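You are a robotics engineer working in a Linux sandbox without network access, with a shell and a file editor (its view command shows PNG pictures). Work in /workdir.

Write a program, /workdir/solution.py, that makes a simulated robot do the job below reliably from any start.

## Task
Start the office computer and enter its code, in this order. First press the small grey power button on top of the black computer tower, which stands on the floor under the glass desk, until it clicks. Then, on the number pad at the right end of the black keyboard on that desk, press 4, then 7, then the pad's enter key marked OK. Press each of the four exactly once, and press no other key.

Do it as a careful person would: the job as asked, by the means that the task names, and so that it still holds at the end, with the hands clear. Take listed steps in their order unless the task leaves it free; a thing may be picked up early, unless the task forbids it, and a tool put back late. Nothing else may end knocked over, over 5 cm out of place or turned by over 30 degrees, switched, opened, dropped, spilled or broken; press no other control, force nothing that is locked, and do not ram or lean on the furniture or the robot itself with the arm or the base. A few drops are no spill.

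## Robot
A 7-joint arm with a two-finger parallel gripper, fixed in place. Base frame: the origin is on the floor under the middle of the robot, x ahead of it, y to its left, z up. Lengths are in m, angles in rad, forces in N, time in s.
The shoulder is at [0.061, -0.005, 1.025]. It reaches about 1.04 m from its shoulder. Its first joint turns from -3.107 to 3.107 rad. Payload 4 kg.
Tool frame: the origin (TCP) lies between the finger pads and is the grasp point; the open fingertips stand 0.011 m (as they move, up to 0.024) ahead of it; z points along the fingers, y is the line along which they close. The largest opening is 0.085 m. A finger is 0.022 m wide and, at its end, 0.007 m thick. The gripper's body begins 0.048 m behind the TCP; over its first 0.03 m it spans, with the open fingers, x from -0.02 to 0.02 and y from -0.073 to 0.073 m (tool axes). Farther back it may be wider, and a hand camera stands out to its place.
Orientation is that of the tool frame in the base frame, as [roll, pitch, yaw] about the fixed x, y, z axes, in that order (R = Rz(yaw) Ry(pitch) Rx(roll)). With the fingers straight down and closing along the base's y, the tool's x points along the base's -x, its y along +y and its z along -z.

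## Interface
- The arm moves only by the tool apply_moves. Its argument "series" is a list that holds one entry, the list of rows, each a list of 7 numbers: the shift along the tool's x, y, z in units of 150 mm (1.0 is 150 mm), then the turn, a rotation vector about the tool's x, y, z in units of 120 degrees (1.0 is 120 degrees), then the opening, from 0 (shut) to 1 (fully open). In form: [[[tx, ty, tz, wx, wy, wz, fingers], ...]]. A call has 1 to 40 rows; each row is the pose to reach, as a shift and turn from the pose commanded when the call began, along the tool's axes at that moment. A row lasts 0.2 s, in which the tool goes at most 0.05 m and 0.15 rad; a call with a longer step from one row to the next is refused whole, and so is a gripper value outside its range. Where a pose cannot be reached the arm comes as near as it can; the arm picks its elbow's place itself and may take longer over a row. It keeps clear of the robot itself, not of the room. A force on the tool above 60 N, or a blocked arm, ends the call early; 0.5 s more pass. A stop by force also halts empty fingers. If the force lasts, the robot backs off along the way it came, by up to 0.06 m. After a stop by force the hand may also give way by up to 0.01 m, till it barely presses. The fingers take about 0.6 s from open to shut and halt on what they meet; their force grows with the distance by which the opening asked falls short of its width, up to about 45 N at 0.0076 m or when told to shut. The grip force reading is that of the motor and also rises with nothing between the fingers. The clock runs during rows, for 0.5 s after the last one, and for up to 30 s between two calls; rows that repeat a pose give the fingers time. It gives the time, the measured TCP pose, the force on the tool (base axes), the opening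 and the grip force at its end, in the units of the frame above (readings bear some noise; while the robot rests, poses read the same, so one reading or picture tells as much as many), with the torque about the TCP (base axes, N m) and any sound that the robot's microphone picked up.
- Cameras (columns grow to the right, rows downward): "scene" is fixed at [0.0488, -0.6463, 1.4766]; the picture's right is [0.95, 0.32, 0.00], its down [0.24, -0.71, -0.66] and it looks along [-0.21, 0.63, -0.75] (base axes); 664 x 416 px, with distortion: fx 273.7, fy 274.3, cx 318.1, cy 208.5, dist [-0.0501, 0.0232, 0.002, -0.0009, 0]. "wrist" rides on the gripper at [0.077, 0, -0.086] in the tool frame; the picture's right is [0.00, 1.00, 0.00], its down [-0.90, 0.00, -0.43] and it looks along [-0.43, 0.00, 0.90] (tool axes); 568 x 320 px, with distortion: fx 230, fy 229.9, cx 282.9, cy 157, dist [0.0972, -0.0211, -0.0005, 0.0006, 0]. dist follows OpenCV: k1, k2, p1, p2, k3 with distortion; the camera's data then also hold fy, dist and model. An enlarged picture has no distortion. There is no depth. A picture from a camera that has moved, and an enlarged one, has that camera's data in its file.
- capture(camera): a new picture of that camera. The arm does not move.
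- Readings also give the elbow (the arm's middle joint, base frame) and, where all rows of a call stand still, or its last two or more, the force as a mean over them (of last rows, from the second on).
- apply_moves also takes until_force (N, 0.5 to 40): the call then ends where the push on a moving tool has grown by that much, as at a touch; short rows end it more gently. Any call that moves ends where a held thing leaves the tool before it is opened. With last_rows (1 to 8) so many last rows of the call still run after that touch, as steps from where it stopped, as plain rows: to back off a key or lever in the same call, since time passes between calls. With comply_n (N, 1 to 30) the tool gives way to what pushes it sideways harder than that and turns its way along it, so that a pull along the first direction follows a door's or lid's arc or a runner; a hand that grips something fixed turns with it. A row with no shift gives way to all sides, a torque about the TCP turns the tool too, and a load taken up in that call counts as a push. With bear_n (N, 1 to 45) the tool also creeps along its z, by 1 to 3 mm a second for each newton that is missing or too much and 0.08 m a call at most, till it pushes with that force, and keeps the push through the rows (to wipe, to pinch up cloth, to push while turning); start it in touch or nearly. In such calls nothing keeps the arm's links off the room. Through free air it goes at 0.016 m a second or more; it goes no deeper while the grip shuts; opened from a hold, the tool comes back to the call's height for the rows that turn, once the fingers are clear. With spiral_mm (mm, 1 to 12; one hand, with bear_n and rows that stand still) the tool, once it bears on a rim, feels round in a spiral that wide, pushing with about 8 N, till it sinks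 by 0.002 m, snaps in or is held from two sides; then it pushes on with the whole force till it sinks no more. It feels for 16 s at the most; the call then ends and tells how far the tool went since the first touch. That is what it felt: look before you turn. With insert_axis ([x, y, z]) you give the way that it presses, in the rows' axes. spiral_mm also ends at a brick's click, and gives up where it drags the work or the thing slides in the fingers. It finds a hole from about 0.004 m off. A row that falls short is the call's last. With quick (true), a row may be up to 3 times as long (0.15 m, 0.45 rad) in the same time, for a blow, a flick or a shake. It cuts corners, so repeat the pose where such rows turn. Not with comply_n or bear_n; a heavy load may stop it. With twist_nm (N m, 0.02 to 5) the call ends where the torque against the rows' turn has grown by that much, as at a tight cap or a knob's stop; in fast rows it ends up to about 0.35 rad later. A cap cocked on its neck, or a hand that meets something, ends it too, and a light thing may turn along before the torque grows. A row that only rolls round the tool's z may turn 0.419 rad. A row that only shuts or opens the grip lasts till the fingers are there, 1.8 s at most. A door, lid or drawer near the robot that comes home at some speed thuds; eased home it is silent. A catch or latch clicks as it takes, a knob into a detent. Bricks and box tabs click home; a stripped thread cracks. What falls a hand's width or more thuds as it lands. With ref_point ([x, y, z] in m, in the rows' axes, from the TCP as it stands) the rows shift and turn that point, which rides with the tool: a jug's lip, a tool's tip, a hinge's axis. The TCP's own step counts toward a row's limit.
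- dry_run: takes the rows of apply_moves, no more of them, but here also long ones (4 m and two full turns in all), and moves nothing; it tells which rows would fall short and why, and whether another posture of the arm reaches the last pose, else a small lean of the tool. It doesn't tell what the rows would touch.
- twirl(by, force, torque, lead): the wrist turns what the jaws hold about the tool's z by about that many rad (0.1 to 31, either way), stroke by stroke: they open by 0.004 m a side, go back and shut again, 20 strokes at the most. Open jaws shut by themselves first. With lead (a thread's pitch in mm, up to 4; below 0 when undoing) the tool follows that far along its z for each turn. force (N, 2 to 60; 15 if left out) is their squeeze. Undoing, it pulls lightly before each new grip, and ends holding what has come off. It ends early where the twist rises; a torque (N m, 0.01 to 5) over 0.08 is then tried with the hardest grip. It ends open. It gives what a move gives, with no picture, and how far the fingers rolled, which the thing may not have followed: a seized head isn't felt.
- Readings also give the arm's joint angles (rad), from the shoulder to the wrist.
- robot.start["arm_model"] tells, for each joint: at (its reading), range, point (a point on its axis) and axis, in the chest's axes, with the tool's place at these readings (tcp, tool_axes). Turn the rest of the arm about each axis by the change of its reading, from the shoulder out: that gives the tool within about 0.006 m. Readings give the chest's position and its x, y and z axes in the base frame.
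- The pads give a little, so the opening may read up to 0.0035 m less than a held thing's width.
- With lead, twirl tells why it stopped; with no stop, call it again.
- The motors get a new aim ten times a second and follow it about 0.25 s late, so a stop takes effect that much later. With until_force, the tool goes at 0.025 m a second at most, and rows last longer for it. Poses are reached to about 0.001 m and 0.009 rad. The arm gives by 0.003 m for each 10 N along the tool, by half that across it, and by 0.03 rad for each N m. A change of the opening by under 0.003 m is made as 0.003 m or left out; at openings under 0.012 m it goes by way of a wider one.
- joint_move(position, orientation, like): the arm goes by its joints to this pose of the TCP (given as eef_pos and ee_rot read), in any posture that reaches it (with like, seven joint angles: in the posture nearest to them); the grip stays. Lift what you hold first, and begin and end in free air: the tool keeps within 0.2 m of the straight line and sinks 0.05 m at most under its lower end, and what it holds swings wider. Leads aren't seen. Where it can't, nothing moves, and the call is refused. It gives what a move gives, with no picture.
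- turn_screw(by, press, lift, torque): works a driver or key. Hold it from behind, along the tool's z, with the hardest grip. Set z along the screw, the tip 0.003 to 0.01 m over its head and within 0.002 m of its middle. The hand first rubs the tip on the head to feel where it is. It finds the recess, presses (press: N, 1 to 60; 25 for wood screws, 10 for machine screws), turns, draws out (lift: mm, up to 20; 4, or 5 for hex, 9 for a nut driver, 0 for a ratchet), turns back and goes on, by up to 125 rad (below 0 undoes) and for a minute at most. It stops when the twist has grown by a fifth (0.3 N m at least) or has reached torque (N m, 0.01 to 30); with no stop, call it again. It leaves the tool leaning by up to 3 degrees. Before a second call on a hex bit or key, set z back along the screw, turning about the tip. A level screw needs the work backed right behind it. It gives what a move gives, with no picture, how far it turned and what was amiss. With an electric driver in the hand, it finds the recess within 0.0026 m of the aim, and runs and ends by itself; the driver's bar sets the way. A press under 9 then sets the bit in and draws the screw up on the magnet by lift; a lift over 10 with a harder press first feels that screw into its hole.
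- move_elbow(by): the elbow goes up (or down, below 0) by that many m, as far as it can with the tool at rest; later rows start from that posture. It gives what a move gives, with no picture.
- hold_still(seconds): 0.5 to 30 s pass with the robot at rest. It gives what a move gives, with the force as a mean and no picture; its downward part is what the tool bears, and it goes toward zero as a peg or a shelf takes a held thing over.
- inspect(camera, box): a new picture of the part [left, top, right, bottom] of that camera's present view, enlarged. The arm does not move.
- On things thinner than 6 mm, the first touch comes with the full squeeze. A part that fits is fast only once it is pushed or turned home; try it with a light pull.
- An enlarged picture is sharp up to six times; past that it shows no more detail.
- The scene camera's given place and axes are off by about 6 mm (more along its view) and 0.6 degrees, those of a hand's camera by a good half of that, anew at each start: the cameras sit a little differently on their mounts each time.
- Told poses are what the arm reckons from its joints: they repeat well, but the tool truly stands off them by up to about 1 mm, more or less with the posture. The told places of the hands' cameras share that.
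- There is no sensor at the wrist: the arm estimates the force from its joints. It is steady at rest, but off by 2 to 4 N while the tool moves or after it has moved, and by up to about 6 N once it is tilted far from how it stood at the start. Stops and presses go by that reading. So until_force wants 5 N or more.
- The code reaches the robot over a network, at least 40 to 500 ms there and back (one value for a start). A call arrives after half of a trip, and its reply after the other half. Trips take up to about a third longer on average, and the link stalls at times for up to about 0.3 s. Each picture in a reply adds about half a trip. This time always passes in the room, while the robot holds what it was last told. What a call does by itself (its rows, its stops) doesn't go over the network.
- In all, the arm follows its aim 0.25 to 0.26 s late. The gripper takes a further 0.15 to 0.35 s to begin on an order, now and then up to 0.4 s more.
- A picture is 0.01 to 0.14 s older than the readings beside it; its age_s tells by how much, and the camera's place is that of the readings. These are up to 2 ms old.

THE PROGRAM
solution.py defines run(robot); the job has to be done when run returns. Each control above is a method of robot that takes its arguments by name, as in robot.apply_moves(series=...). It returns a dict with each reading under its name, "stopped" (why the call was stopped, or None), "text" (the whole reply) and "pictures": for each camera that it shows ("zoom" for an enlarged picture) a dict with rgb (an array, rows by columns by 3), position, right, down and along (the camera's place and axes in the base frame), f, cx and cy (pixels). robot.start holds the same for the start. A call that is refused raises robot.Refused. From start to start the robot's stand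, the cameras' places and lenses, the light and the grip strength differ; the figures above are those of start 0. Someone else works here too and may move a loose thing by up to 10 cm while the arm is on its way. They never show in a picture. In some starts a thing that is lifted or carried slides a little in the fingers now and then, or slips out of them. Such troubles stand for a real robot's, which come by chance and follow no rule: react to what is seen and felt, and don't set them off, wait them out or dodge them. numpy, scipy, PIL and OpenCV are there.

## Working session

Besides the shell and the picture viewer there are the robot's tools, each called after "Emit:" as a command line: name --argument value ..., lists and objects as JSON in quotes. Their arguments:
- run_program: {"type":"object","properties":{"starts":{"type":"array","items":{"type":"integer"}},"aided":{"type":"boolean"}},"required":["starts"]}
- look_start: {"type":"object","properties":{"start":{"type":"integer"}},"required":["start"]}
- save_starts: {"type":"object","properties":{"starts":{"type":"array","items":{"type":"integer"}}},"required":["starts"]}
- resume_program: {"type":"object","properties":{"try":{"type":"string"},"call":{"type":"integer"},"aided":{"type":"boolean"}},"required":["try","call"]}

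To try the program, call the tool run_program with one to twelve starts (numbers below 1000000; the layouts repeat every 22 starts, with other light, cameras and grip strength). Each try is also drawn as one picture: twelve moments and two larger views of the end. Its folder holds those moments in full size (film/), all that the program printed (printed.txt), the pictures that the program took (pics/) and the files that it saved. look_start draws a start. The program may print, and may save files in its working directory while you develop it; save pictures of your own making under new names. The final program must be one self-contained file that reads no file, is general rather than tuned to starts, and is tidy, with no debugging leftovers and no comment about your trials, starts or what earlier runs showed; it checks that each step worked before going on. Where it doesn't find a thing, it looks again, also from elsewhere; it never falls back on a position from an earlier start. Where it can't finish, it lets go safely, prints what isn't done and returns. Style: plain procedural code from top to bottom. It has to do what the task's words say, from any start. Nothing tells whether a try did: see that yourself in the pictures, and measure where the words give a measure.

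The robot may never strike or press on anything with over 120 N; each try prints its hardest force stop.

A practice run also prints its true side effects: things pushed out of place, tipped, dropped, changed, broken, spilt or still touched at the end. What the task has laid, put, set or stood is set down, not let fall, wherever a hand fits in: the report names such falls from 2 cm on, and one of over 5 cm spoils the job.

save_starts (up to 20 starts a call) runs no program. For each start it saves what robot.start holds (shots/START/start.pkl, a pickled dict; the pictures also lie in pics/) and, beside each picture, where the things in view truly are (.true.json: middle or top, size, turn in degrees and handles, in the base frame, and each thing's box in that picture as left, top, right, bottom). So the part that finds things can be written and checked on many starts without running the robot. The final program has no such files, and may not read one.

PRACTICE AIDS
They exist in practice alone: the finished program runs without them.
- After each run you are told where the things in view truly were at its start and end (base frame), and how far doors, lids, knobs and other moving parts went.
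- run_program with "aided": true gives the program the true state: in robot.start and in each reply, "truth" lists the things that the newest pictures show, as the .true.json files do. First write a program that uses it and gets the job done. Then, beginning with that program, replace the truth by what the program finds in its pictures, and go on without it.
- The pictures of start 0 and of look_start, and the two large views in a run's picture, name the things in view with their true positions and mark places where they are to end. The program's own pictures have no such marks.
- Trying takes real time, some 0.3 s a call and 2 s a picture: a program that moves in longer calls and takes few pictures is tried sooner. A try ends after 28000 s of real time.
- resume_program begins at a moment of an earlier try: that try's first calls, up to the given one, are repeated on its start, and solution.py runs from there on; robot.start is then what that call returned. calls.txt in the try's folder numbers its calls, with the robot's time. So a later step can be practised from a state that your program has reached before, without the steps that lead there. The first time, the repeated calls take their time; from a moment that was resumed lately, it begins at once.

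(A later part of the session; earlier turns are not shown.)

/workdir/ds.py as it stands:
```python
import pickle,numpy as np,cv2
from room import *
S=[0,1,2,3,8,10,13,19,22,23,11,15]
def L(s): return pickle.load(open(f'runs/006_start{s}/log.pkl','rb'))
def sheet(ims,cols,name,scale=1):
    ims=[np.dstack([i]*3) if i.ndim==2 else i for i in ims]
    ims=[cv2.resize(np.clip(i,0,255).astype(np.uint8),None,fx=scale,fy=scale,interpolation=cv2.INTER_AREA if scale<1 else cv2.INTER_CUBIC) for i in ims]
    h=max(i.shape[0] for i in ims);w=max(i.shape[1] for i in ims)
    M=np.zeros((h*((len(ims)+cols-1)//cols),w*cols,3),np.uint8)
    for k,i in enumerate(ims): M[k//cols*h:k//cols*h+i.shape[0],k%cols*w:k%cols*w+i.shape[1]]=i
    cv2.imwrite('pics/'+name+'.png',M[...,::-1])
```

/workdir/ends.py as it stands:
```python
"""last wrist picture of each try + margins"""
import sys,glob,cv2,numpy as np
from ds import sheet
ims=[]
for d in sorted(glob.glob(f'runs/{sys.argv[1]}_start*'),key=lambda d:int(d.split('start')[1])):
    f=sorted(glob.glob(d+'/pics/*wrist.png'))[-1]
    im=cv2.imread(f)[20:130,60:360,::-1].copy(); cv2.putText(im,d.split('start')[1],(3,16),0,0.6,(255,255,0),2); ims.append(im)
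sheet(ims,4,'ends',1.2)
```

Emit:
run_program --starts '[220,221,222,223,224,225,226,227,228,229,230]'

```text
start 220: the program ran to its end; ended at 205 s after 90 calls; force stops 0; side effects: none; picture: runs/021_start220/film.png
truly, at the start (base frame, m): computer power key middle [0.247, 0.587, 0.373], slid to -0.0 (shut 0.0, open 0.002); keypad four key middle [0.74, 0.22, 0.768], slid to -0.0 (shut 0.0, open 0.002); keypad seven key middle [0.755, 0.235, 0.768], slid to -0.0 (shut 0.0, open 0.002); keypad enter key middle [0.764, 0.166, 0.768], slid to -0.0 (shut 0.0, open 0.002); number row three key middle [0.563, 0.463, 0.768], slid to -0.0 (shut 0.0, open 0.002); number row two key middle [0.55, 0.476, 0.768], slid to -0.0 (shut 0.0, open 0.002); number row one key middle [0.537, 0.489, 0.768], slid to -0.0 (shut 0.0, open 0.002); keyboard middle [0.643, 0.335, 0.76], turned -46.0 degrees; number row eight key middle [0.628, 0.395, 0.768], slid to -0.0 (shut 0.0, open 0.002); number row nine key middle [0.641, 0.382, 0.768], slid to -0.0 (shut 0.0, open 0.002); wide return key middle [0.668, 0.295, 0.768], slid to -0.0 (shut 0.0, open 0.002); number row zero key middle [0.654, 0.368, 0.768], slid to -0.0 (shut 0.0, open 0.002); keypad zero key middle [0.71, 0.192, 0.768], slid to -0.0 (shut 0.0, open 0.002); keypad one key middle [0.725, 0.206, 0.768], slid to -0.0 (shut 0.0, open 0.002); keypad two key middle [0.738, 0.193, 0.768], slid to -0.0 (shut 0.0, open 0.002)
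truly, at the end (base frame, m): computer power key middle [0.247, 0.587, 0.373], slid to -0.0 (shut 0.0, open 0.002); keypad four key middle [0.74, 0.22, 0.768], slid to -0.0 (shut 0.0, open 0.002); keypad seven key middle [0.755, 0.235, 0.768], slid to -0.0 (shut 0.0, open 0.002); keypad enter key middle [0.764, 0.166, 0.768], slid to -0.0 (shut 0.0, open 0.002); number row nine key middle [0.641, 0.382, 0.768], slid to -0.0 (shut 0.0, open 0.002); number row zero key middle [0.654, 0.368, 0.768], slid to -0.0 (shut 0.0, open 0.002); keyboard middle [0.643, 0.335, 0.76], turned -46.0 degrees; keyboard cord middle [0.614, 0.618, 0.753]; wide return key middle [0.668, 0.295, 0.768], slid to -0.0 (shut 0.0, open 0.002); charging lead middle [0.519, 0.687, 0.753]; receipt form middle [0.764, 0.426, 0.808], its own corners [[0.759, 0.544, 0.833], [0.65, 0.455, 0.783], [0.769, 0.308, 0.783], [0.879, 0.396, 0.833]], 97% lying open; usb hub middle [0.684, 0.616, 0.759], turned -65.0 degrees; laptop stand middle [0.82, 0.427, 0.808], turned -51.0 degrees; monitor middle [0.689, 0.813, 0.918], turned -47.0 degrees
truly, parts that move: computer power key slides from 0 (shut) to 2 (open) mm: -0 at the start, -0 to 2 on the way, -0 at the end; keypad four key slides from 0 (shut) to 2 (open) mm: -0 at the start, -0 to 2 on the way, -0 at the end; keypad seven key slides from 0 (shut) to 2 (open) mm: -0 at the start, -0 to 2 on the way, -0 at the end; keypad enter key slides from 0 (shut) to 2 (open) mm: -0 at the start, -0 to 2 on the way, -0 at the end; number row three key slides from 0 (shut) to 2 (open) mm: -0 at the start, -0 to -0 on the way, -0 at the end; number row two key slides from 0 (shut) to 2 (open) mm: -0 at the start, -0 to -0 on the way, -0 at the end; number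 row one key slides from 0 (shut) to 2 (open) mm: -0 at the start, -0 to -0 on the way, -0 at the end; number row eight key slides from 0 (shut) to 2 (open) mm: -0 at the start, -0 to -0 on the way, -0 at the end
Pressed the power button, 4, 7 and OK; the screen answered each.

start 221: the program ran to its end; ended at 182 s after 90 calls; force stops 0; side effects: none; picture: runs/021_start221/film.png
truly, at the start (base frame, m): computer power key middle [0.64, 0.29, 0.373], slid to -0.0 (shut 0.0, open 0.002); keypad four key middle [0.729, -0.318, 0.768], slid to -0.0 (shut 0.0, open 0.002); keypad seven key middle [0.749, -0.318, 0.768], slid to -0.0 (shut 0.0, open 0.002); keypad enter key middle [0.707, -0.374, 0.768], slid to -0.0 (shut 0.0, open 0.002)
truly, at the end (base frame, m): keypad four key middle [0.729, -0.318, 0.768], slid to -0.0 (shut 0.0, open 0.002); keypad seven key middle [0.749, -0.318, 0.768], slid to -0.0 (shut 0.0, open 0.002); keypad enter key middle [0.707, -0.374, 0.768], slid to -0.0 (shut 0.0, open 0.002); number row two key middle [0.775, -0.003, 0.768], slid to -0.0 (shut 0.0, open 0.002); number row one key middle [0.776, 0.016, 0.768], slid to -0.0 (shut 0.0, open 0.002); number row three key middle [0.775, -0.021, 0.768], slid to -0.0 (shut 0.0, open 0.002); number row four key middle [0.775, -0.04, 0.768], slid to -0.0 (shut 0.0, open 0.002); number row five key middle [0.774, -0.059, 0.768], slid to -0.0 (shut 0.0, open 0.002); number row six key middle [0.774, -0.077, 0.768], slid to -0.0 (shut 0.0, open 0.002); number row seven key middle [0.774, -0.096, 0.768], slid to -0.0 (shut 0.0, open 0.002); number row eight key middle [0.773, -0.115, 0.768], slid to -0.0 (shut 0.0, open 0.002); number row nine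 key middle [0.773, -0.134, 0.768], slid to -0.0 (shut 0.0, open 0.002); number row zero key middle [0.773, -0.152, 0.768], slid to -0.0 (shut 0.0, open 0.002); keyboard middle [0.741, -0.168, 0.76], turned -91.0 degrees; wide return key middle [0.731, -0.215, 0.768], slid to -0.0 (shut 0.0, open 0.002); receipt form middle [0.891, -0.19, 0.808], its own corners [[0.972, -0.103, 0.833], [0.831, -0.088, 0.783], [0.811, -0.277, 0.783], [0.952, -0.292, 0.833]], 97% lying open
truly, parts that move: computer power key slides from 0 (shut) to 2 (open) mm: -0 at the start, -0 to 2 on the way, -0 at the end; keypad four key slides from 0 (shut) to 2 (open) mm: -0 at the start, -0 to 2 on the way, -0 at the end; keypad seven key slides from 0 (shut) to 2 (open) mm: -0 at the start, -0 to 2 on the way, -0 at the end; keypad enter key slides from 0 (shut) to 2 (open) mm: -0 at the start, -0 to 2 on the way, -0 at the end; number row one key slides from 0 (shut) to 2 (open) mm: -0 at the start, -0 to -0 on the way, -0 at the end; number row two key slides from 0 (shut) to 2 (open) mm: -0 at the start, -0 to -0 on the way, -0 at the end; number row three key slides from 0 (shut) to 2 (open) mm: -0 at the start, -0 to -0 on the way, -0 at the end; number row four key slides from 0 (shut) to 2 (open) mm: -0 at the start, -0 to -0 on the way, -0 at the end
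Pressed the power button, 4, 7 and OK; the screen answered each.

start 222: the program ran to its end; ended at 199 s after 90 calls; force stops 0; side effects: none; picture: runs/021_start222/film.png
truly, at the start (base frame, m): computer power key middle [0.59, 0.29, 0.373], slid to -0.0 (shut 0.0, open 0.002); keypad four key middle [0.679, -0.318, 0.768], slid to -0.0 (shut 0.0, open 0.002); keypad seven key middle [0.699, -0.318, 0.768], slid to -0.0 (shut 0.0, open 0.002); keypad enter key middle [0.657, -0.374, 0.768], slid to -0.0 (shut 0.0, open 0.002); keypad clear key middle [0.637, -0.373, 0.768], slid to -0.0 (shut 0.0, open 0.002); keypad zero key middle [0.638, -0.317, 0.768], slid to -0.0 (shut 0.0, open 0.002); payment slip middle [0.593, -0.498, 0.75], its own corners [[0.504, -0.402, 0.75], [0.504, -0.594, 0.751], [0.682, -0.594, 0.75], [0.682, -0.402, 0.75]], 100% lying open; keypad three key middle [0.658, -0.355, 0.768], slid to -0.0 (shut 0.0, open 0.002); keypad two key middle [0.658, -0.336, 0.768], slid to -0.0 (shut 0.0, open 0.002); keypad one key middle [0.658, -0.318, 0.768], slid to -0.0 (shut 0.0, open 0.002); keypad six key middle [0.678, -0.355, 0.768], slid to -0.0 (shut 0.0, open 0.002); keypad five key middle [0.678, -0.337, 0.768], slid to -0.0 (shut 0.0, open 0.002); keypad nine key middle [0.699, -0.356, 0.768], slid to -0.0 (shut 0.0, open 0.002); keypad eight key middle [0.699, -0.337, 0.768], slid to -0.0 (shut 0.0, open 0.002); wide return key middle [0.681, -0.215, 0.768], slid to -0.0 (shut 0.0, open 0.002)
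truly, at the end (base frame, m): computer power key middle [0.59, 0.29, 0.373], slid to -0.0 (shut 0.0, open 0.002); keypad four key middle [0.679, -0.318, 0.768], slid to -0.0 (shut 0.0, open 0.002); keypad seven key middle [0.699, -0.318, 0.768], slid to -0.0 (shut 0.0, open 0.002); keypad enter key middle [0.657, -0.374, 0.768], slid to -0.0 (shut 0.0, open 0.002); number row two key middle [0.725, -0.003, 0.768], slid to -0.0 (shut 0.0, open 0.002); number row three key middle [0.725, -0.021, 0.768], slid to -0.0 (shut 0.0, open 0.002); number row one key middle [0.726, 0.016, 0.768], slid to -0.0 (shut 0.0, open 0.002); number row four key middle [0.725, -0.04, 0.768], slid to -0.0 (shut 0.0, open 0.002); number row five key middle [0.724, -0.059, 0.768], slid to -0.0 (shut 0.0, open 0.002); number row six key middle [0.724, -0.077, 0.768], slid to -0.0 (shut 0.0, open 0.002); keyboard middle [0.691, -0.168, 0.76], turned -91.0 degrees; wide return key middle [0.681, -0.215, 0.768], slid to -0.0 (shut 0.0, open 0.002); receipt form middle [0.841, -0.19, 0.808], its own corners [[0.922, -0.103, 0.833], [0.781, -0.088, 0.783], [0.761, -0.277, 0.783], [0.902, -0.292, 0.833]], 97% lying open; keyboard cord middle [0.871, 0.052, 0.753]; charging lead middle [0.853, 0.168, 0.753]; usb hub middle [0.919, 0.002, 0.759], turned -110.0 degrees
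truly, parts that move: computer power key slides from 0 (shut) to 2 (open) mm: -0 at the start, -0 to 2 on the way, -0 at the end; keypad four key slides from 0 (shut) to 2 (open) mm: -0 at the start, -0 to 2 on the way, -0 at the end; keypad seven key slides from 0 (shut) to 2 (open) mm: -0 at the start, -0 to 2 on the way, -0 at the end; keypad enter key slides from 0 (shut) to 2 (open) mm: -0 at the start, -0 to 2 on the way, -0 at the end; keypad clear key slides from 0 (shut) to 2 (open) mm: -0 at the start, -0 to -0 on the way, -0 at the end; keypad zero key slides from 0 (shut) to 2 (open) mm: -0 at the start, -0 to -0 on the way, -0 at the end; keypad three key slides from 0 (shut) to 2 (open) mm: -0 at the start, -0 to -0 on the way, -0 at the end; keypad two key slides from 0 (shut) to 2 (open) mm: -0 at the start, -0 to -0 on the way, -0 at the end
Pressed the power button, 4, 7 and OK; the screen answered each.

start 223: the program ran to its end; ended at 197 s after 90 calls; force stops 0; side effects: none; picture: runs/021_start223/film.png
truly, at the start (base frame, m): computer power key middle [0.247, 0.587, 0.373], slid to -0.0 (shut 0.0, open 0.002); keypad four key middle [0.74, 0.22, 0.768], slid to -0.0 (shut 0.0, open 0.002); keypad seven key middle [0.755, 0.235, 0.768], slid to -0.0 (shut 0.0, open 0.002); keypad enter key middle [0.764, 0.166, 0.768], slid to -0.0 (shut 0.0, open 0.002); payment slip middle [0.807, 0.032, 0.75], its own corners [[0.676, 0.037, 0.75], [0.812, -0.099, 0.751], [0.938, 0.027, 0.75], [0.802, 0.163, 0.75]], 100% lying open; keypad clear key middle [0.749, 0.151, 0.768], slid to -0.0 (shut 0.0, open 0.002)
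truly, at the end (base frame, m): computer power key middle [0.247, 0.587, 0.373], slid to -0.0 (shut 0.0, open 0.002); keypad four key middle [0.74, 0.22, 0.768], slid to -0.0 (shut 0.0, open 0.002); keypad seven key middle [0.755, 0.235, 0.768], slid to -0.0 (shut 0.0, open 0.002); keypad enter key middle [0.764, 0.166, 0.768], slid to -0.0 (shut 0.0, open 0.002); number row one key middle [0.537, 0.489, 0.768], slid to -0.0 (shut 0.0, open 0.002); number row two key middle [0.55, 0.476, 0.768], slid to -0.0 (shut 0.0, open 0.002); number row three key middle [0.563, 0.463, 0.768], slid to -0.0 (shut 0.0, open 0.002); number row four key middle [0.576, 0.449, 0.768], slid to -0.0 (shut 0.0, open 0.002); number row five key middle [0.589, 0.436, 0.768], slid to -0.0 (shut 0.0, open 0.002); number row six key middle [0.602, 0.422, 0.768], slid to -0.0 (shut 0.0, open 0.002); number row seven key middle [0.615, 0.409, 0.768], slid to -0.0 (shut 0.0, open 0.002); number row eight key middle [0.628, 0.395, 0.768], slid to -0.0 (shut 0.0, open 0.002); number row nine key middle [0.641, 0.382, 0.768], slid to -0.0 (shut 0.0, open 0.002); number row zero key middle [0.654, 0.368, 0.768], slid to -0.0 (shut 0.0, open 0.002); keyboard middle [0.643, 0.335, 0.76], turned -46.0 degrees; keyboard cord middle [0.614, 0.618, 0.753]
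truly, parts that move: computer power key slides from 0 (shut) to 2 (open) mm: -0 at the start, -0 to 2 on the way, -0 at the end; keypad four key slides from 0 (shut) to 2 (open) mm: -0 at the start, -0 to 2 on the way, -0 at the end; keypad seven key slides from 0 (shut) to 2 (open) mm: -0 at the start, -0 to 2 on the way, -0 at the end; keypad enter key slides from 0 (shut) to 2 (open) mm: -0 at the start, -0 to 2 on the way, -0 at the end; keypad clear key slides from 0 (shut) to 2 (open) mm: -0 at the start, -0 to -0 on the way, -0 at the end; number row one key slides from 0 (shut) to 2 (open) mm: -0 at the start, -0 to -0 on the way, -0 at the end; number row two key slides from 0 (shut) to 2 (open) mm: -0 at the start, -0 to -0 on the way, -0 at the end; number row three key slides from 0 (shut) to 2 (open) mm: -0 at the start, -0 to -0 on the way, -0 at the end
Pressed the power button, 4, 7 and OK; the screen answered each.

start 224: the program ran to its end; ended at 202 s after 90 calls; force stops 0; side effects: none; picture: runs/021_start224/film.png
truly, at the start (base frame, m): computer power key middle [0.64, 0.29, 0.373], slid to -0.0 (shut 0.0, open 0.002); keypad four key middle [0.729, -0.318, 0.768], slid to -0.0 (shut 0.0, open 0.002); keypad seven key middle [0.749, -0.318, 0.768], slid to -0.0 (shut 0.0, open 0.002); keypad enter key middle [0.707, -0.374, 0.768], slid to -0.0 (shut 0.0, open 0.002); number row two key middle [0.775, -0.003, 0.768], slid to -0.0 (shut 0.0, open 0.002); number row one key middle [0.776, 0.016, 0.768], slid to -0.0 (shut 0.0, open 0.002); number row three key middle [0.775, -0.021, 0.768], slid to -0.0 (shut 0.0, open 0.002); number row four key middle [0.775, -0.04, 0.768], slid to -0.0 (shut 0.0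, open 0.002); number row five key middle [0.774, -0.059, 0.768], slid to -0.0 (shut 0.0, open 0.002); number row six key middle [0.774, -0.077, 0.768], slid to -0.0 (shut 0.0, open 0.002); number row seven key middle [0.774, -0.096, 0.768], slid to -0.0 (shut 0.0, open 0.002); number row eight key middle [0.773, -0.115, 0.768], slid to -0.0 (shut 0.0, open 0.002); number row nine key middle [0.773, -0.134, 0.768], slid to -0.0 (shut 0.0, open 0.002); keyboard middle [0.741, -0.168, 0.76], turned -91.0 degrees; number row zero key middle [0.773, -0.152, 0.768], slid to -0.0 (shut 0.0, open 0.002); wide return key middle [0.731, -0.215, 0.768], slid to -0.0 (shut 0.0, open 0.002)
truly, at the end (base frame, m): computer power key middle [0.64, 0.29, 0.373], slid to -0.0 (shut 0.0, open 0.002); keypad four key middle [0.729, -0.318, 0.768], slid to -0.0 (shut 0.0, open 0.002); keypad seven key middle [0.749, -0.318, 0.768], slid to -0.0 (shut 0.0, open 0.002); keypad enter key middle [0.707, -0.374, 0.768], slid to -0.0 (shut 0.0, open 0.002); number row two key middle [0.775, -0.003, 0.768], slid to -0.0 (shut 0.0, open 0.002); number row one key middle [0.776, 0.016, 0.768], slid to -0.0 (shut 0.0, open 0.002); number row three key middle [0.775, -0.021, 0.768], slid to -0.0 (shut 0.0, open 0.002); number row four key middle [0.775, -0.04, 0.768], slid to -0.0 (shut 0.0, open 0.002); number row five key middle [0.774, -0.059, 0.768], slid to -0.0 (shut 0.0, open 0.002); number row six key middle [0.774, -0.077, 0.768], slid to -0.0 (shut 0.0, open 0.002); number row seven key middle [0.774, -0.096, 0.768], slid to -0.0 (shut 0.0, open 0.002); number row eight key middle [0.773, -0.115, 0.768], slid to -0.0 (shut 0.0, open 0.002); number row nine key middle [0.773, -0.134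, 0.768], slid to -0.0 (shut 0.0, open 0.002); number row zero key middle [0.773, -0.152, 0.768], slid to -0.0 (shut 0.0, open 0.002); keyboard middle [0.741, -0.168, 0.76], turned -91.0 degrees; wide return key middle [0.731, -0.215, 0.768], slid to -0.0 (shut 0.0, open 0.002)
truly, parts that move: computer power key slides from 0 (shut) to 2 (open) mm: -0 at the start, -0 to 2 on the way, -0 at the end; keypad four key slides from 0 (shut) to 2 (open) mm: -0 at the start, -0 to 2 on the way, -0 at the end; keypad seven key slides from 0 (shut) to 2 (open) mm: -0 at the start, -0 to 2 on the way, -0 at the end; keypad enter key slides from 0 (shut) to 2 (open) mm: -0 at the start, -0 to 2 on the way, -0 at the end; number row two key slides from 0 (shut) to 2 (open) mm: -0 at the start, -0 to -0 on the way, -0 at the end; number row one key slides from 0 (shut) to 2 (open) mm: -0 at the start, -0 to -0 on the way, -0 at the end; number row three key slides from 0 (shut) to 2 (open) mm: -0 at the start, -0 to -0 on the way, -0 at the end; number row four key slides from 0 (shut) to 2 (open) mm: -0 at the start, -0 to -0 on the way, -0 at the end
Pressed the power button, 4, 7 and OK; the screen answered each.

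start 225: the program ran to its end; ended at 194 s after 90 calls; force stops 0; side effects: none; picture: runs/021_start225/film.png
truly, at the start (base frame, m): computer power key middle [0.59, 0.29, 0.373], slid to -0.0 (shut 0.0, open 0.002); keypad four key middle [0.679, -0.318, 0.768], slid to -0.0 (shut 0.0, open 0.002); keypad seven key middle [0.699, -0.318, 0.768], slid to -0.0 (shut 0.0, open 0.002); keypad enter key middle [0.657, -0.374, 0.768], slid to -0.0 (shut 0.0, open 0.002); keypad zero key middle [0.638, -0.317, 0.768], slid to -0.0 (shut 0.0, open 0.002); keypad one key middle [0.658, -0.318, 0.768], slid to -0.0 (shut 0.0, open 0.002); wide return key middle [0.681, -0.215, 0.768], slid to -0.0 (shut 0.0, open 0.002); keypad two key middle [0.658, -0.336, 0.768], slid to -0.0 (shut 0.0, open 0.002); keypad clear key middle [0.637, -0.373, 0.768], slid to -0.0 (shut 0.0, open 0.002); keypad three key middle [0.658, -0.355, 0.768], slid to -0.0 (shut 0.0, open 0.002); keypad five key middle [0.678, -0.337, 0.768], slid to -0.0 (shut 0.0, open 0.002); keypad six key middle [0.678, -0.355, 0.768], slid to -0.0 (shut 0.0, open 0.002); keyboard middle [0.691, -0.168, 0.76], turned -91.0 degrees; keypad eight key middle [0.699, -0.337, 0.768], slid to -0.0 (shut 0.0, open 0.002); keypad nine key middle [0.699, -0.356, 0.768], slid to -0.0 (shut 0.0, open 0.002); number row zero key middle [0.723, -0.152, 0.768], slid to -0.0 (shut 0.0, open 0.002)
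truly, at the end (base frame, m): computer power key middle [0.59, 0.29, 0.373], slid to -0.0 (shut 0.0, open 0.002); keypad four key middle [0.679, -0.318, 0.768], slid to -0.0 (shut 0.0, open 0.002); keypad seven key middle [0.699, -0.318, 0.768], slid to -0.0 (shut 0.0, open 0.002); keypad enter key middle [0.657, -0.374, 0.768], slid to -0.0 (shut 0.0, open 0.002); number row two key middle [0.725, -0.003, 0.768], slid to -0.0 (shut 0.0, open 0.002); number row five key middle [0.724, -0.059, 0.768], slid to -0.0 (shut 0.0, open 0.002); keyboard middle [0.691, -0.168, 0.76], turned -91.0 degrees; wide return key middle [0.681, -0.215, 0.768], slid to -0.0 (shut 0.0, open 0.002); receipt form middle [0.841, -0.19, 0.808], its own corners [[0.922, -0.103, 0.833], [0.781, -0.088, 0.783], [0.761, -0.277, 0.783], [0.902, -0.292, 0.833]], 97% lying open; keyboard cord middle [0.871, 0.052, 0.753]; charging lead middle [0.853, 0.168, 0.753]; usb hub middle [0.919, 0.002, 0.759], turned -110.0 degrees; laptop stand middle [0.882, -0.228, 0.808], turned -96.0 degrees; keypad zero key middle [0.638, -0.317, 0.768], slid to -0.0 (shut 0.0, open 0.002); keypad one key middle [0.658, -0.318, 0.768], slid to -0.0 (shut 0.0, open 0.002); keypad two key middle [0.658, -0.336, 0.768], slid to -0.0 (shut 0.0, open 0.002)
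truly, parts that move: computer power key slides from 0 (shut) to 2 (open) mm: -0 at the start, -0 to 2 on the way, -0 at the end; keypad four key slides from 0 (shut) to 2 (open) mm: -0 at the start, -0 to 2 on the way, -0 at the end; keypad seven key slides from 0 (shut) to 2 (open) mm: -0 at the start, -0 to 2 on the way, -0 at the end; keypad enter key slides from 0 (shut) to 2 (open) mm: -0 at the start, -0 to 2 on the way, -0 at the end; keypad zero key slides from 0 (shut) to 2 (open) mm: -0 at the start, -0 to -0 on the way, -0 at the end; keypad one key slides from 0 (shut) to 2 (open) mm: -0 at the start, -0 to -0 on the way, -0 at the end; wide return key slides from 0 (shut) to 2 (open) mm: -0 at the start, -0 to -0 on the way, -0 at the end; keypad two key slides from 0 (shut) to 2 (open) mm: -0 at the start, -0 to -0 on the way, -0 at the end
Pressed the power button, 4, 7 and OK; the screen answered each.

start 226: the program ran to its end; ended at 212 s after 90 calls; force stops 0; side effects: none; picture: runs/021_start226/film.png
truly, at the start (base frame, m): keypad four key middle [0.74, 0.22, 0.768], slid to -0.0 (shut 0.0, open 0.002); keypad seven key middle [0.755, 0.234, 0.768], slid to -0.0 (shut 0.0, open 0.002); keypad enter key middle [0.764, 0.166, 0.768], slid to -0.0 (shut 0.0, open 0.002); payment slip middle [0.807, 0.032, 0.75], its own corners [[0.676, 0.037, 0.75], [0.812, -0.099, 0.751], [0.938, 0.027, 0.75], [0.802, 0.163, 0.75]], 100% lying open; keypad clear key middle [0.749, 0.151, 0.768], slid to -0.0 (shut 0.0, open 0.002); keypad zero key middle [0.71, 0.192, 0.768], slid to -0.0 (shut 0.0, open 0.002); keypad three key middle [0.751, 0.179, 0.768], slid to -0.0 (shut 0.0, open 0.002); keypad two key middle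 [0.738, 0.192, 0.768], slid to -0.0 (shut 0.0, open 0.002); keypad one key middle [0.725, 0.206, 0.768], slid to -0.0 (shut 0.0, open 0.002); keypad six key middle [0.766, 0.193, 0.768], slid to -0.0 (shut 0.0, open 0.002); keypad five key middle [0.753, 0.207, 0.768], slid to -0.0 (shut 0.0, open 0.002)
truly, at the end (base frame, m): keypad four key middle [0.74, 0.22, 0.768], slid to -0.0 (shut 0.0, open 0.002); keypad seven key middle [0.755, 0.234, 0.768], slid to -0.0 (shut 0.0, open 0.002); keypad enter key middle [0.764, 0.166, 0.768], slid to -0.0 (shut 0.0, open 0.002); number row nine key middle [0.641, 0.382, 0.768], slid to -0.0 (shut 0.0, open 0.002); number row zero key middle [0.654, 0.368, 0.768], slid to -0.0 (shut 0.0, open 0.002); keyboard middle [0.643, 0.334, 0.76], turned -46.0 degrees; keyboard cord middle [0.614, 0.618, 0.753]; charging lead middle [0.52, 0.687, 0.753]; wide return key middle [0.668, 0.294, 0.768], slid to -0.0 (shut 0.0, open 0.002); receipt form middle [0.764, 0.426, 0.808], its own corners [[0.76, 0.544, 0.833], [0.65, 0.455, 0.783], [0.769, 0.307, 0.783], [0.879, 0.396, 0.833]], 97% lying open; usb hub middle [0.684, 0.616, 0.759], turned -65.0 degrees; laptop stand middle [0.82, 0.427, 0.808], turned -51.0 degrees; monitor middle [0.689, 0.813, 0.918], turned -47.0 degrees
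truly, parts that move: keypad four key slides from 0 (shut) to 2 (open) mm: -0 at the start, -0 to 2 on the way, -0 at the end; keypad seven key slides from 0 (shut) to 2 (open) mm: -0 at the start, -0 to 2 on the way, -0 at the end; keypad enter key slides from 0 (shut) to 2 (open) mm: -0 at the start, -0 to 2 on the way, -0 at the end; keypad clear key slides from 0 (shut) to 2 (open) mm: -0 at the start, -0 to -0 on the way, -0 at the end; keypad zero key slides from 0 (shut) to 2 (open) mm: -0 at the start, -0 to -0 on the way, -0 at the end; keypad three key slides from 0 (shut) to 2 (open) mm: -0 at the start, -0 to -0 on the way, -0 at the end; keypad two key slides from 0 (shut) to 2 (open) mm: -0 at the start, -0 to -0 on the way, -0 at the end; keypad one key slides from 0 (shut) to 2 (open) mm: -0 at the start, -0 to -0 on the way, -0 at the end
Pressed the power button, 4, 7 and OK; the screen answered each.

start 227: the program ran to its end; ended at 213 s after 90 calls; force stops 0; side effects: none; picture: runs/021_start227/film.png
truly, at the start (base frame, m): computer power key middle [0.64, 0.29, 0.373], slid to -0.0 (shut 0.0, open 0.002); payment slip middle [0.643, -0.498, 0.75], its own corners [[0.554, -0.402, 0.75], [0.554, -0.594, 0.751], [0.732, -0.594, 0.75], [0.732, -0.402, 0.75]], 100% lying open; keypad clear key middle [0.687, -0.373, 0.768], slid to -0.0 (shut 0.0, open 0.002); keypad zero key middle [0.688, -0.317, 0.768], slid to -0.0 (shut 0.0, open 0.002)
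truly, at the end (base frame, m): computer power key middle [0.64, 0.29, 0.373], slid to -0.0 (shut 0.0, open 0.002); keypad four key middle [0.729, -0.318, 0.768], slid to -0.0 (shut 0.0, open 0.002); keypad seven key middle [0.749, -0.318, 0.768], slid to -0.0 (shut 0.0, open 0.002); keypad enter key middle [0.707, -0.374, 0.768], slid to -0.0 (shut 0.0, open 0.002); number row two key middle [0.775, -0.003, 0.768], slid to -0.0 (shut 0.0, open 0.002); keyboard middle [0.741, -0.168, 0.76], turned -91.0 degrees; wide return key middle [0.731, -0.215, 0.768], slid to -0.0 (shut 0.0, open 0.002); receipt form middle [0.891, -0.19, 0.808], its own corners [[0.972, -0.103, 0.833], [0.831, -0.088, 0.783], [0.811, -0.277, 0.783], [0.952, -0.292, 0.833]], 97% lying open; keyboard cord middle [0.921, 0.052, 0.753]; charging lead middle [0.903, 0.168, 0.753]; usb hub middle [0.969, 0.002, 0.759], turned -110.0 degrees; laptop stand middle [0.932, -0.228, 0.808], turned -96.0 degrees; keypad zero key middle [0.688, -0.317, 0.768], slid to -0.0 (shut 0.0, open 0.002); keypad one key middle [0.708, -0.318, 0.768], slid to -0.0 (shut 0.0, open 0.002); keypad two key middle [0.708, -0.336, 0.768], slid to -0.0 (shut 0.0, open 0.002); keypad five key middle [0.728, -0.337, 0.768], slid to -0.0 (shut 0.0, open 0.002)
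truly, parts that move: computer power key slides from 0 (shut) to 2 (open) mm: -0 at the start, -0 to 2 on the way, -0 at the end; keypad clear key slides from 0 (shut) to 2 (open) mm: -0 at the start, -0 to -0 on the way, -0 at the end; keypad zero key slides from 0 (shut) to 2 (open) mm: -0 at the start, -0 to -0 on the way, -0 at the end; keypad four key slides from 0 (shut) to 2 (open) mm: -0 at the start, -0 to 2 on the way, -0 at the end; keypad seven key slides from 0 (shut) to 2 (open) mm: -0 at the start, -0 to 2 on the way, -0 at the end; keypad enter key slides from 0 (shut) to 2 (open) mm: -0 at the start, -0 to 2 on the way, -0 at the end; number row one key slides from 0 (shut) to 2 (open) mm: -0 at the start, -0 to -0 on the way, -0 at the end; number row two key slides from 0 (shut) to 2 (open) mm: -0 at the start, -0 to -0 on the way, -0 at the end
Pressed the power button, 4, 7 and OK; the screen answered each.

start 228: the program ran to its end; ended at 190 s after 90 calls; force stops 0; side effects: none; picture: runs/021_start228/film.png
truly, at the start (base frame, m): computer power key middle [0.54, 0.34, 0.373], slid to -0.0 (shut 0.0, open 0.002); keypad four key middle [0.629, -0.268, 0.768], slid to -0.0 (shut 0.0, open 0.002); keypad seven key middle [0.649, -0.268, 0.768], slid to -0.0 (shut 0.0, open 0.002); keypad enter key middle [0.607, -0.324, 0.768], slid to -0.0 (shut 0.0, open 0.002); payment slip middle [0.543, -0.448, 0.75], its own corners [[0.454, -0.352, 0.75], [0.454, -0.544, 0.751], [0.632, -0.544, 0.75], [0.632, -0.352, 0.75]], 100% lying open; keypad clear key middle [0.587, -0.323, 0.768], slid to -0.0 (shut 0.0, open 0.002); keypad zero key middle [0.588, -0.267, 0.768], slid to -0.0 (shut 0.0, open 0.002);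 keypad three key middle [0.608, -0.305, 0.768], slid to -0.0 (shut 0.0, open 0.002); keypad two key middle [0.608, -0.286, 0.768], slid to -0.0 (shut 0.0, open 0.002); keypad one key middle [0.608, -0.267, 0.768], slid to -0.0 (shut 0.0, open 0.002); keypad six key middle [0.628, -0.305, 0.768], slid to -0.0 (shut 0.0, open 0.002); keypad five key middle [0.628, -0.287, 0.768], slid to -0.0 (shut 0.0, open 0.002)
truly, at the end (base frame, m): computer power key middle [0.54, 0.34, 0.373], slid to -0.0 (shut 0.0, open 0.002); keypad four key middle [0.629, -0.268, 0.768], slid to -0.0 (shut 0.0, open 0.002); keypad seven key middle [0.649, -0.268, 0.768], slid to -0.0 (shut 0.0, open 0.002); keypad enter key middle [0.607, -0.324, 0.768], slid to -0.0 (shut 0.0, open 0.002); number row five key middle [0.674, -0.009, 0.768], slid to -0.0 (shut 0.0, open 0.002); number row four key middle [0.675, 0.01, 0.768], slid to -0.0 (shut 0.0, open 0.002); number row six key middle [0.674, -0.027, 0.768], slid to -0.0 (shut 0.0, open 0.002); number row three key middle [0.675, 0.029, 0.768], slid to -0.0 (shut 0.0, open 0.002); number row two key middle [0.675, 0.047, 0.768], slid to -0.0 (shut 0.0, open 0.002); number row one key middle [0.676, 0.066, 0.768], slid to -0.0 (shut 0.0, open 0.002); keyboard middle [0.641, -0.118, 0.76], turned -91.0 degrees; wide return key middle [0.631, -0.165, 0.768], slid to -0.0 (shut 0.0, open 0.002); receipt form middle [0.791, -0.14, 0.808], its own corners [[0.872, -0.053, 0.833], [0.731, -0.038, 0.783], [0.711, -0.227, 0.783], [0.852, -0.242, 0.833]], 97% lying open; keypad zero key middle [0.588, -0.267, 0.768], slid to -0.0 (shut 0.0, open 0.002); keypad one key middle [0.608, -0.267, 0.768], slid to -0.0 (shut 0.0, open 0.002); laptop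 stand middle [0.832, -0.178, 0.808], turned -96.0 degrees
truly, parts that move: computer power key slides from 0 (shut) to 2 (open) mm: -0 at the start, -0 to 2 on the way, -0 at the end; keypad four key slides from 0 (shut) to 2 (open) mm: -0 at the start, -0 to 2 on the way, -0 at the end; keypad seven key slides from 0 (shut) to 2 (open) mm: -0 at the start, -0 to 2 on the way, -0 at the end; keypad enter key slides from 0 (shut) to 2 (open) mm: -0 at the start, -0 to 2 on the way, -0 at the end; keypad clear key slides from 0 (shut) to 2 (open) mm: -0 at the start, -0 to -0 on the way, -0 at the end; keypad zero key slides from 0 (shut) to 2 (open) mm: -0 at the start, -0 to -0 on the way, -0 at the end; keypad three key slides from 0 (shut) to 2 (open) mm: -0 at the start, -0 to -0 on the way, -0 at the end; keypad two key slides from 0 (shut) to 2 (open) mm: -0 at the start, -0 to -0 on the way, -0 at the end
Pressed the power button, 4, 7 and OK; the screen answered each.

start 229: the program ran to its end; ended at 214 s after 90 calls; force stops 0; side effects: none; picture: runs/021_start229/film.png
truly, at the start (base frame, m): computer power key middle [0.64, 0.29, 0.373], slid to -0.0 (shut 0.0, open 0.002); keypad four key middle [0.729, -0.318, 0.768], slid to -0.0 (shut 0.0, open 0.002); keypad seven key middle [0.749, -0.318, 0.768], slid to -0.0 (shut 0.0, open 0.002); keypad enter key middle [0.707, -0.374, 0.768], slid to -0.0 (shut 0.0, open 0.002)
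truly, at the end (base frame, m): computer power key middle [0.64, 0.29, 0.373], slid to -0.0 (shut 0.0, open 0.002); keypad four key middle [0.729, -0.318, 0.768], slid to -0.0 (shut 0.0, open 0.002); keypad seven key middle [0.749, -0.318, 0.768], slid to -0.0 (shut 0.0, open 0.002); keypad enter key middle [0.707, -0.374, 0.768], slid to -0.0 (shut 0.0, open 0.002); number row two key middle [0.775, -0.003, 0.768], slid to -0.0 (shut 0.0, open 0.002); number row one key middle [0.776, 0.016, 0.768], slid to -0.0 (shut 0.0, open 0.002); number row three key middle [0.775, -0.021, 0.768], slid to -0.0 (shut 0.0, open 0.002); number row four key middle [0.775, -0.04, 0.768], slid to -0.0 (shut 0.0, open 0.002); number row five key middle [0.774, -0.059, 0.768], slid to -0.0 (shut 0.0, open 0.002); number row six key middle [0.774, -0.077, 0.768], slid to -0.0 (shut 0.0, open 0.002); number row seven key middle [0.774, -0.096, 0.768], slid to -0.0 (shut 0.0, open 0.002); number row eight key middle [0.773, -0.115, 0.768], slid to -0.0 (shut 0.0, open 0.002); number row nine key middle [0.773, -0.134, 0.768], slid to -0.0 (shut 0.0, open 0.002); number row zero key middle [0.773, -0.152, 0.768], slid to -0.0 (shut 0.0, open 0.002); keyboard middle [0.741, -0.168, 0.76], turned -91.0 degrees; wide return key middle [0.731, -0.215, 0.768], slid to -0.0 (shut 0.0, open 0.002)
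truly, parts that move: computer power key slides from 0 (shut) to 2 (open) mm: -0 at the start, -0 to 2 on the way, -0 at the end; keypad four key slides from 0 (shut) to 2 (open) mm: -0 at the start, -0 to 2 on the way, -0 at the end; keypad seven key slides from 0 (shut) to 2 (open) mm: -0 at the start, -0 to 2 on the way, -0 at the end; keypad enter key slides from 0 (shut) to 2 (open) mm: -0 at the start, -0 to 2 on the way, -0 at the end; number row one key slides from 0 (shut) to 2 (open) mm: -0 at the start, -0 to -0 on the way, -0 at the end; number row two key slides from 0 (shut) to 2 (open) mm: -0 at the start, -0 to -0 on the way, -0 at the end; number row three key slides from 0 (shut) to 2 (open) mm: -0 at the start, -0 to -0 on the way, -0 at the end; number row four key slides from 0 (shut) to 2 (open) mm: -0 at the start, -0 to -0 on the way, -0 at the end
Pressed the power button, 4, 7 and OK; the screen answered each.

start 230: the program ran to its end; ended at 208 s after 90 calls; force stops 0; side effects: none; picture: runs/021_start230/film.png
truly, at the start (base frame, m): computer power key middle [0.54, 0.34, 0.373], slid to -0.0 (shut 0.0, open 0.002); keypad four key middle [0.629, -0.268, 0.768], slid to -0.0 (shut 0.0, open 0.002); keypad seven key middle [0.649, -0.268, 0.768], slid to -0.0 (shut 0.0, open 0.002); keypad enter key middle [0.607, -0.323, 0.768], slid to -0.0 (shut 0.0, open 0.002); keypad clear key middle [0.587, -0.323, 0.768], slid to -0.0 (shut 0.0, open 0.002); payment slip middle [0.543, -0.448, 0.75], its own corners [[0.454, -0.352, 0.75], [0.454, -0.544, 0.751], [0.632, -0.544, 0.75], [0.632, -0.352, 0.75]], 100% lying open; keypad zero key middle [0.588, -0.267, 0.768], slid to -0.0 (shut 0.0, open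 0.002); keypad three key middle [0.608, -0.305, 0.768], slid to -0.0 (shut 0.0, open 0.002); keypad two key middle [0.608, -0.286, 0.768], slid to -0.0 (shut 0.0, open 0.002); keypad one key middle [0.608, -0.267, 0.768], slid to -0.0 (shut 0.0, open 0.002); keypad six key middle [0.628, -0.305, 0.768], slid to -0.0 (shut 0.0, open 0.002); keypad five key middle [0.629, -0.286, 0.768], slid to -0.0 (shut 0.0, open 0.002); keypad nine key middle [0.649, -0.305, 0.768], slid to -0.0 (shut 0.0, open 0.002); keypad eight key middle [0.649, -0.287, 0.768], slid to -0.0 (shut 0.0, open 0.002); wide return key middle [0.631, -0.164, 0.768], slid to -0.0 (shut 0.0, open 0.002)
truly, at the end (base frame, m): computer power key middle [0.54, 0.34, 0.373], slid to -0.0 (shut 0.0, open 0.002); keypad four key middle [0.629, -0.268, 0.768], slid to -0.0 (shut 0.0, open 0.002); keypad seven key middle [0.649, -0.268, 0.768], slid to -0.0 (shut 0.0, open 0.002); keypad enter key middle [0.607, -0.323, 0.768], slid to -0.0 (shut 0.0, open 0.002); number row four key middle [0.675, 0.01, 0.768], slid to -0.0 (shut 0.0, open 0.002); number row five key middle [0.674, -0.008, 0.768], slid to -0.0 (shut 0.0, open 0.002); number row three key middle [0.675, 0.029, 0.768], slid to -0.0 (shut 0.0, open 0.002); number row six key middle [0.674, -0.027, 0.768], slid to -0.0 (shut 0.0, open 0.002); number row two key middle [0.675, 0.048, 0.768], slid to -0.0 (shut 0.0, open 0.002); number row seven key middle [0.674, -0.046, 0.768], slid to -0.0 (shut 0.0, open 0.002); number row one key middle [0.676, 0.066, 0.768], slid to -0.0 (shut 0.0, open 0.002); number row eight key middle [0.673, -0.065, 0.768], slid to -0.0 (shut 0.0, open 0.002); number row zero key middle [0.673, -0.102, 0.768],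 slid to -0.0 (shut 0.0, open 0.002); keyboard middle [0.641, -0.118, 0.76], turned -91.0 degrees; wide return key middle [0.631, -0.164, 0.768], slid to -0.0 (shut 0.0, open 0.002); receipt form middle [0.792, -0.139, 0.808], its own corners [[0.872, -0.052, 0.833], [0.731, -0.038, 0.783], [0.711, -0.227, 0.783], [0.852, -0.241, 0.833]], 97% lying open
truly, parts that move: computer power key slides from 0 (shut) to 2 (open) mm: -0 at the start, -0 to 2 on the way, -0 at the end; keypad four key slides from 0 (shut) to 2 (open) mm: -0 at the start, -0 to 2 on the way, -0 at the end; keypad seven key slides from 0 (shut) to 2 (open) mm: -0 at the start, -0 to 2 on the way, -0 at the end; keypad enter key slides from 0 (shut) to 2 (open) mm: -0 at the start, -0 to 2 on the way, -0 at the end; keypad clear key slides from 0 (shut) to 2 (open) mm: -0 at the start, -0 to -0 on the way, -0 at the end; keypad zero key slides from 0 (shut) to 2 (open) mm: -0 at the start, -0 to -0 on the way, -0 at the end; keypad three key slides from 0 (shut) to 2 (open) mm: -0 at the start, -0 to -0 on the way, -0 at the end; keypad two key slides from 0 (shut) to 2 (open) mm: -0 at the start, -0 to -0 on the way, -0 at the end
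Pressed the power button, 4, 7 and OK; the screen answered each.
```

```bash
cd /workdir && python ends.py 021
```

```text
(no output)
```

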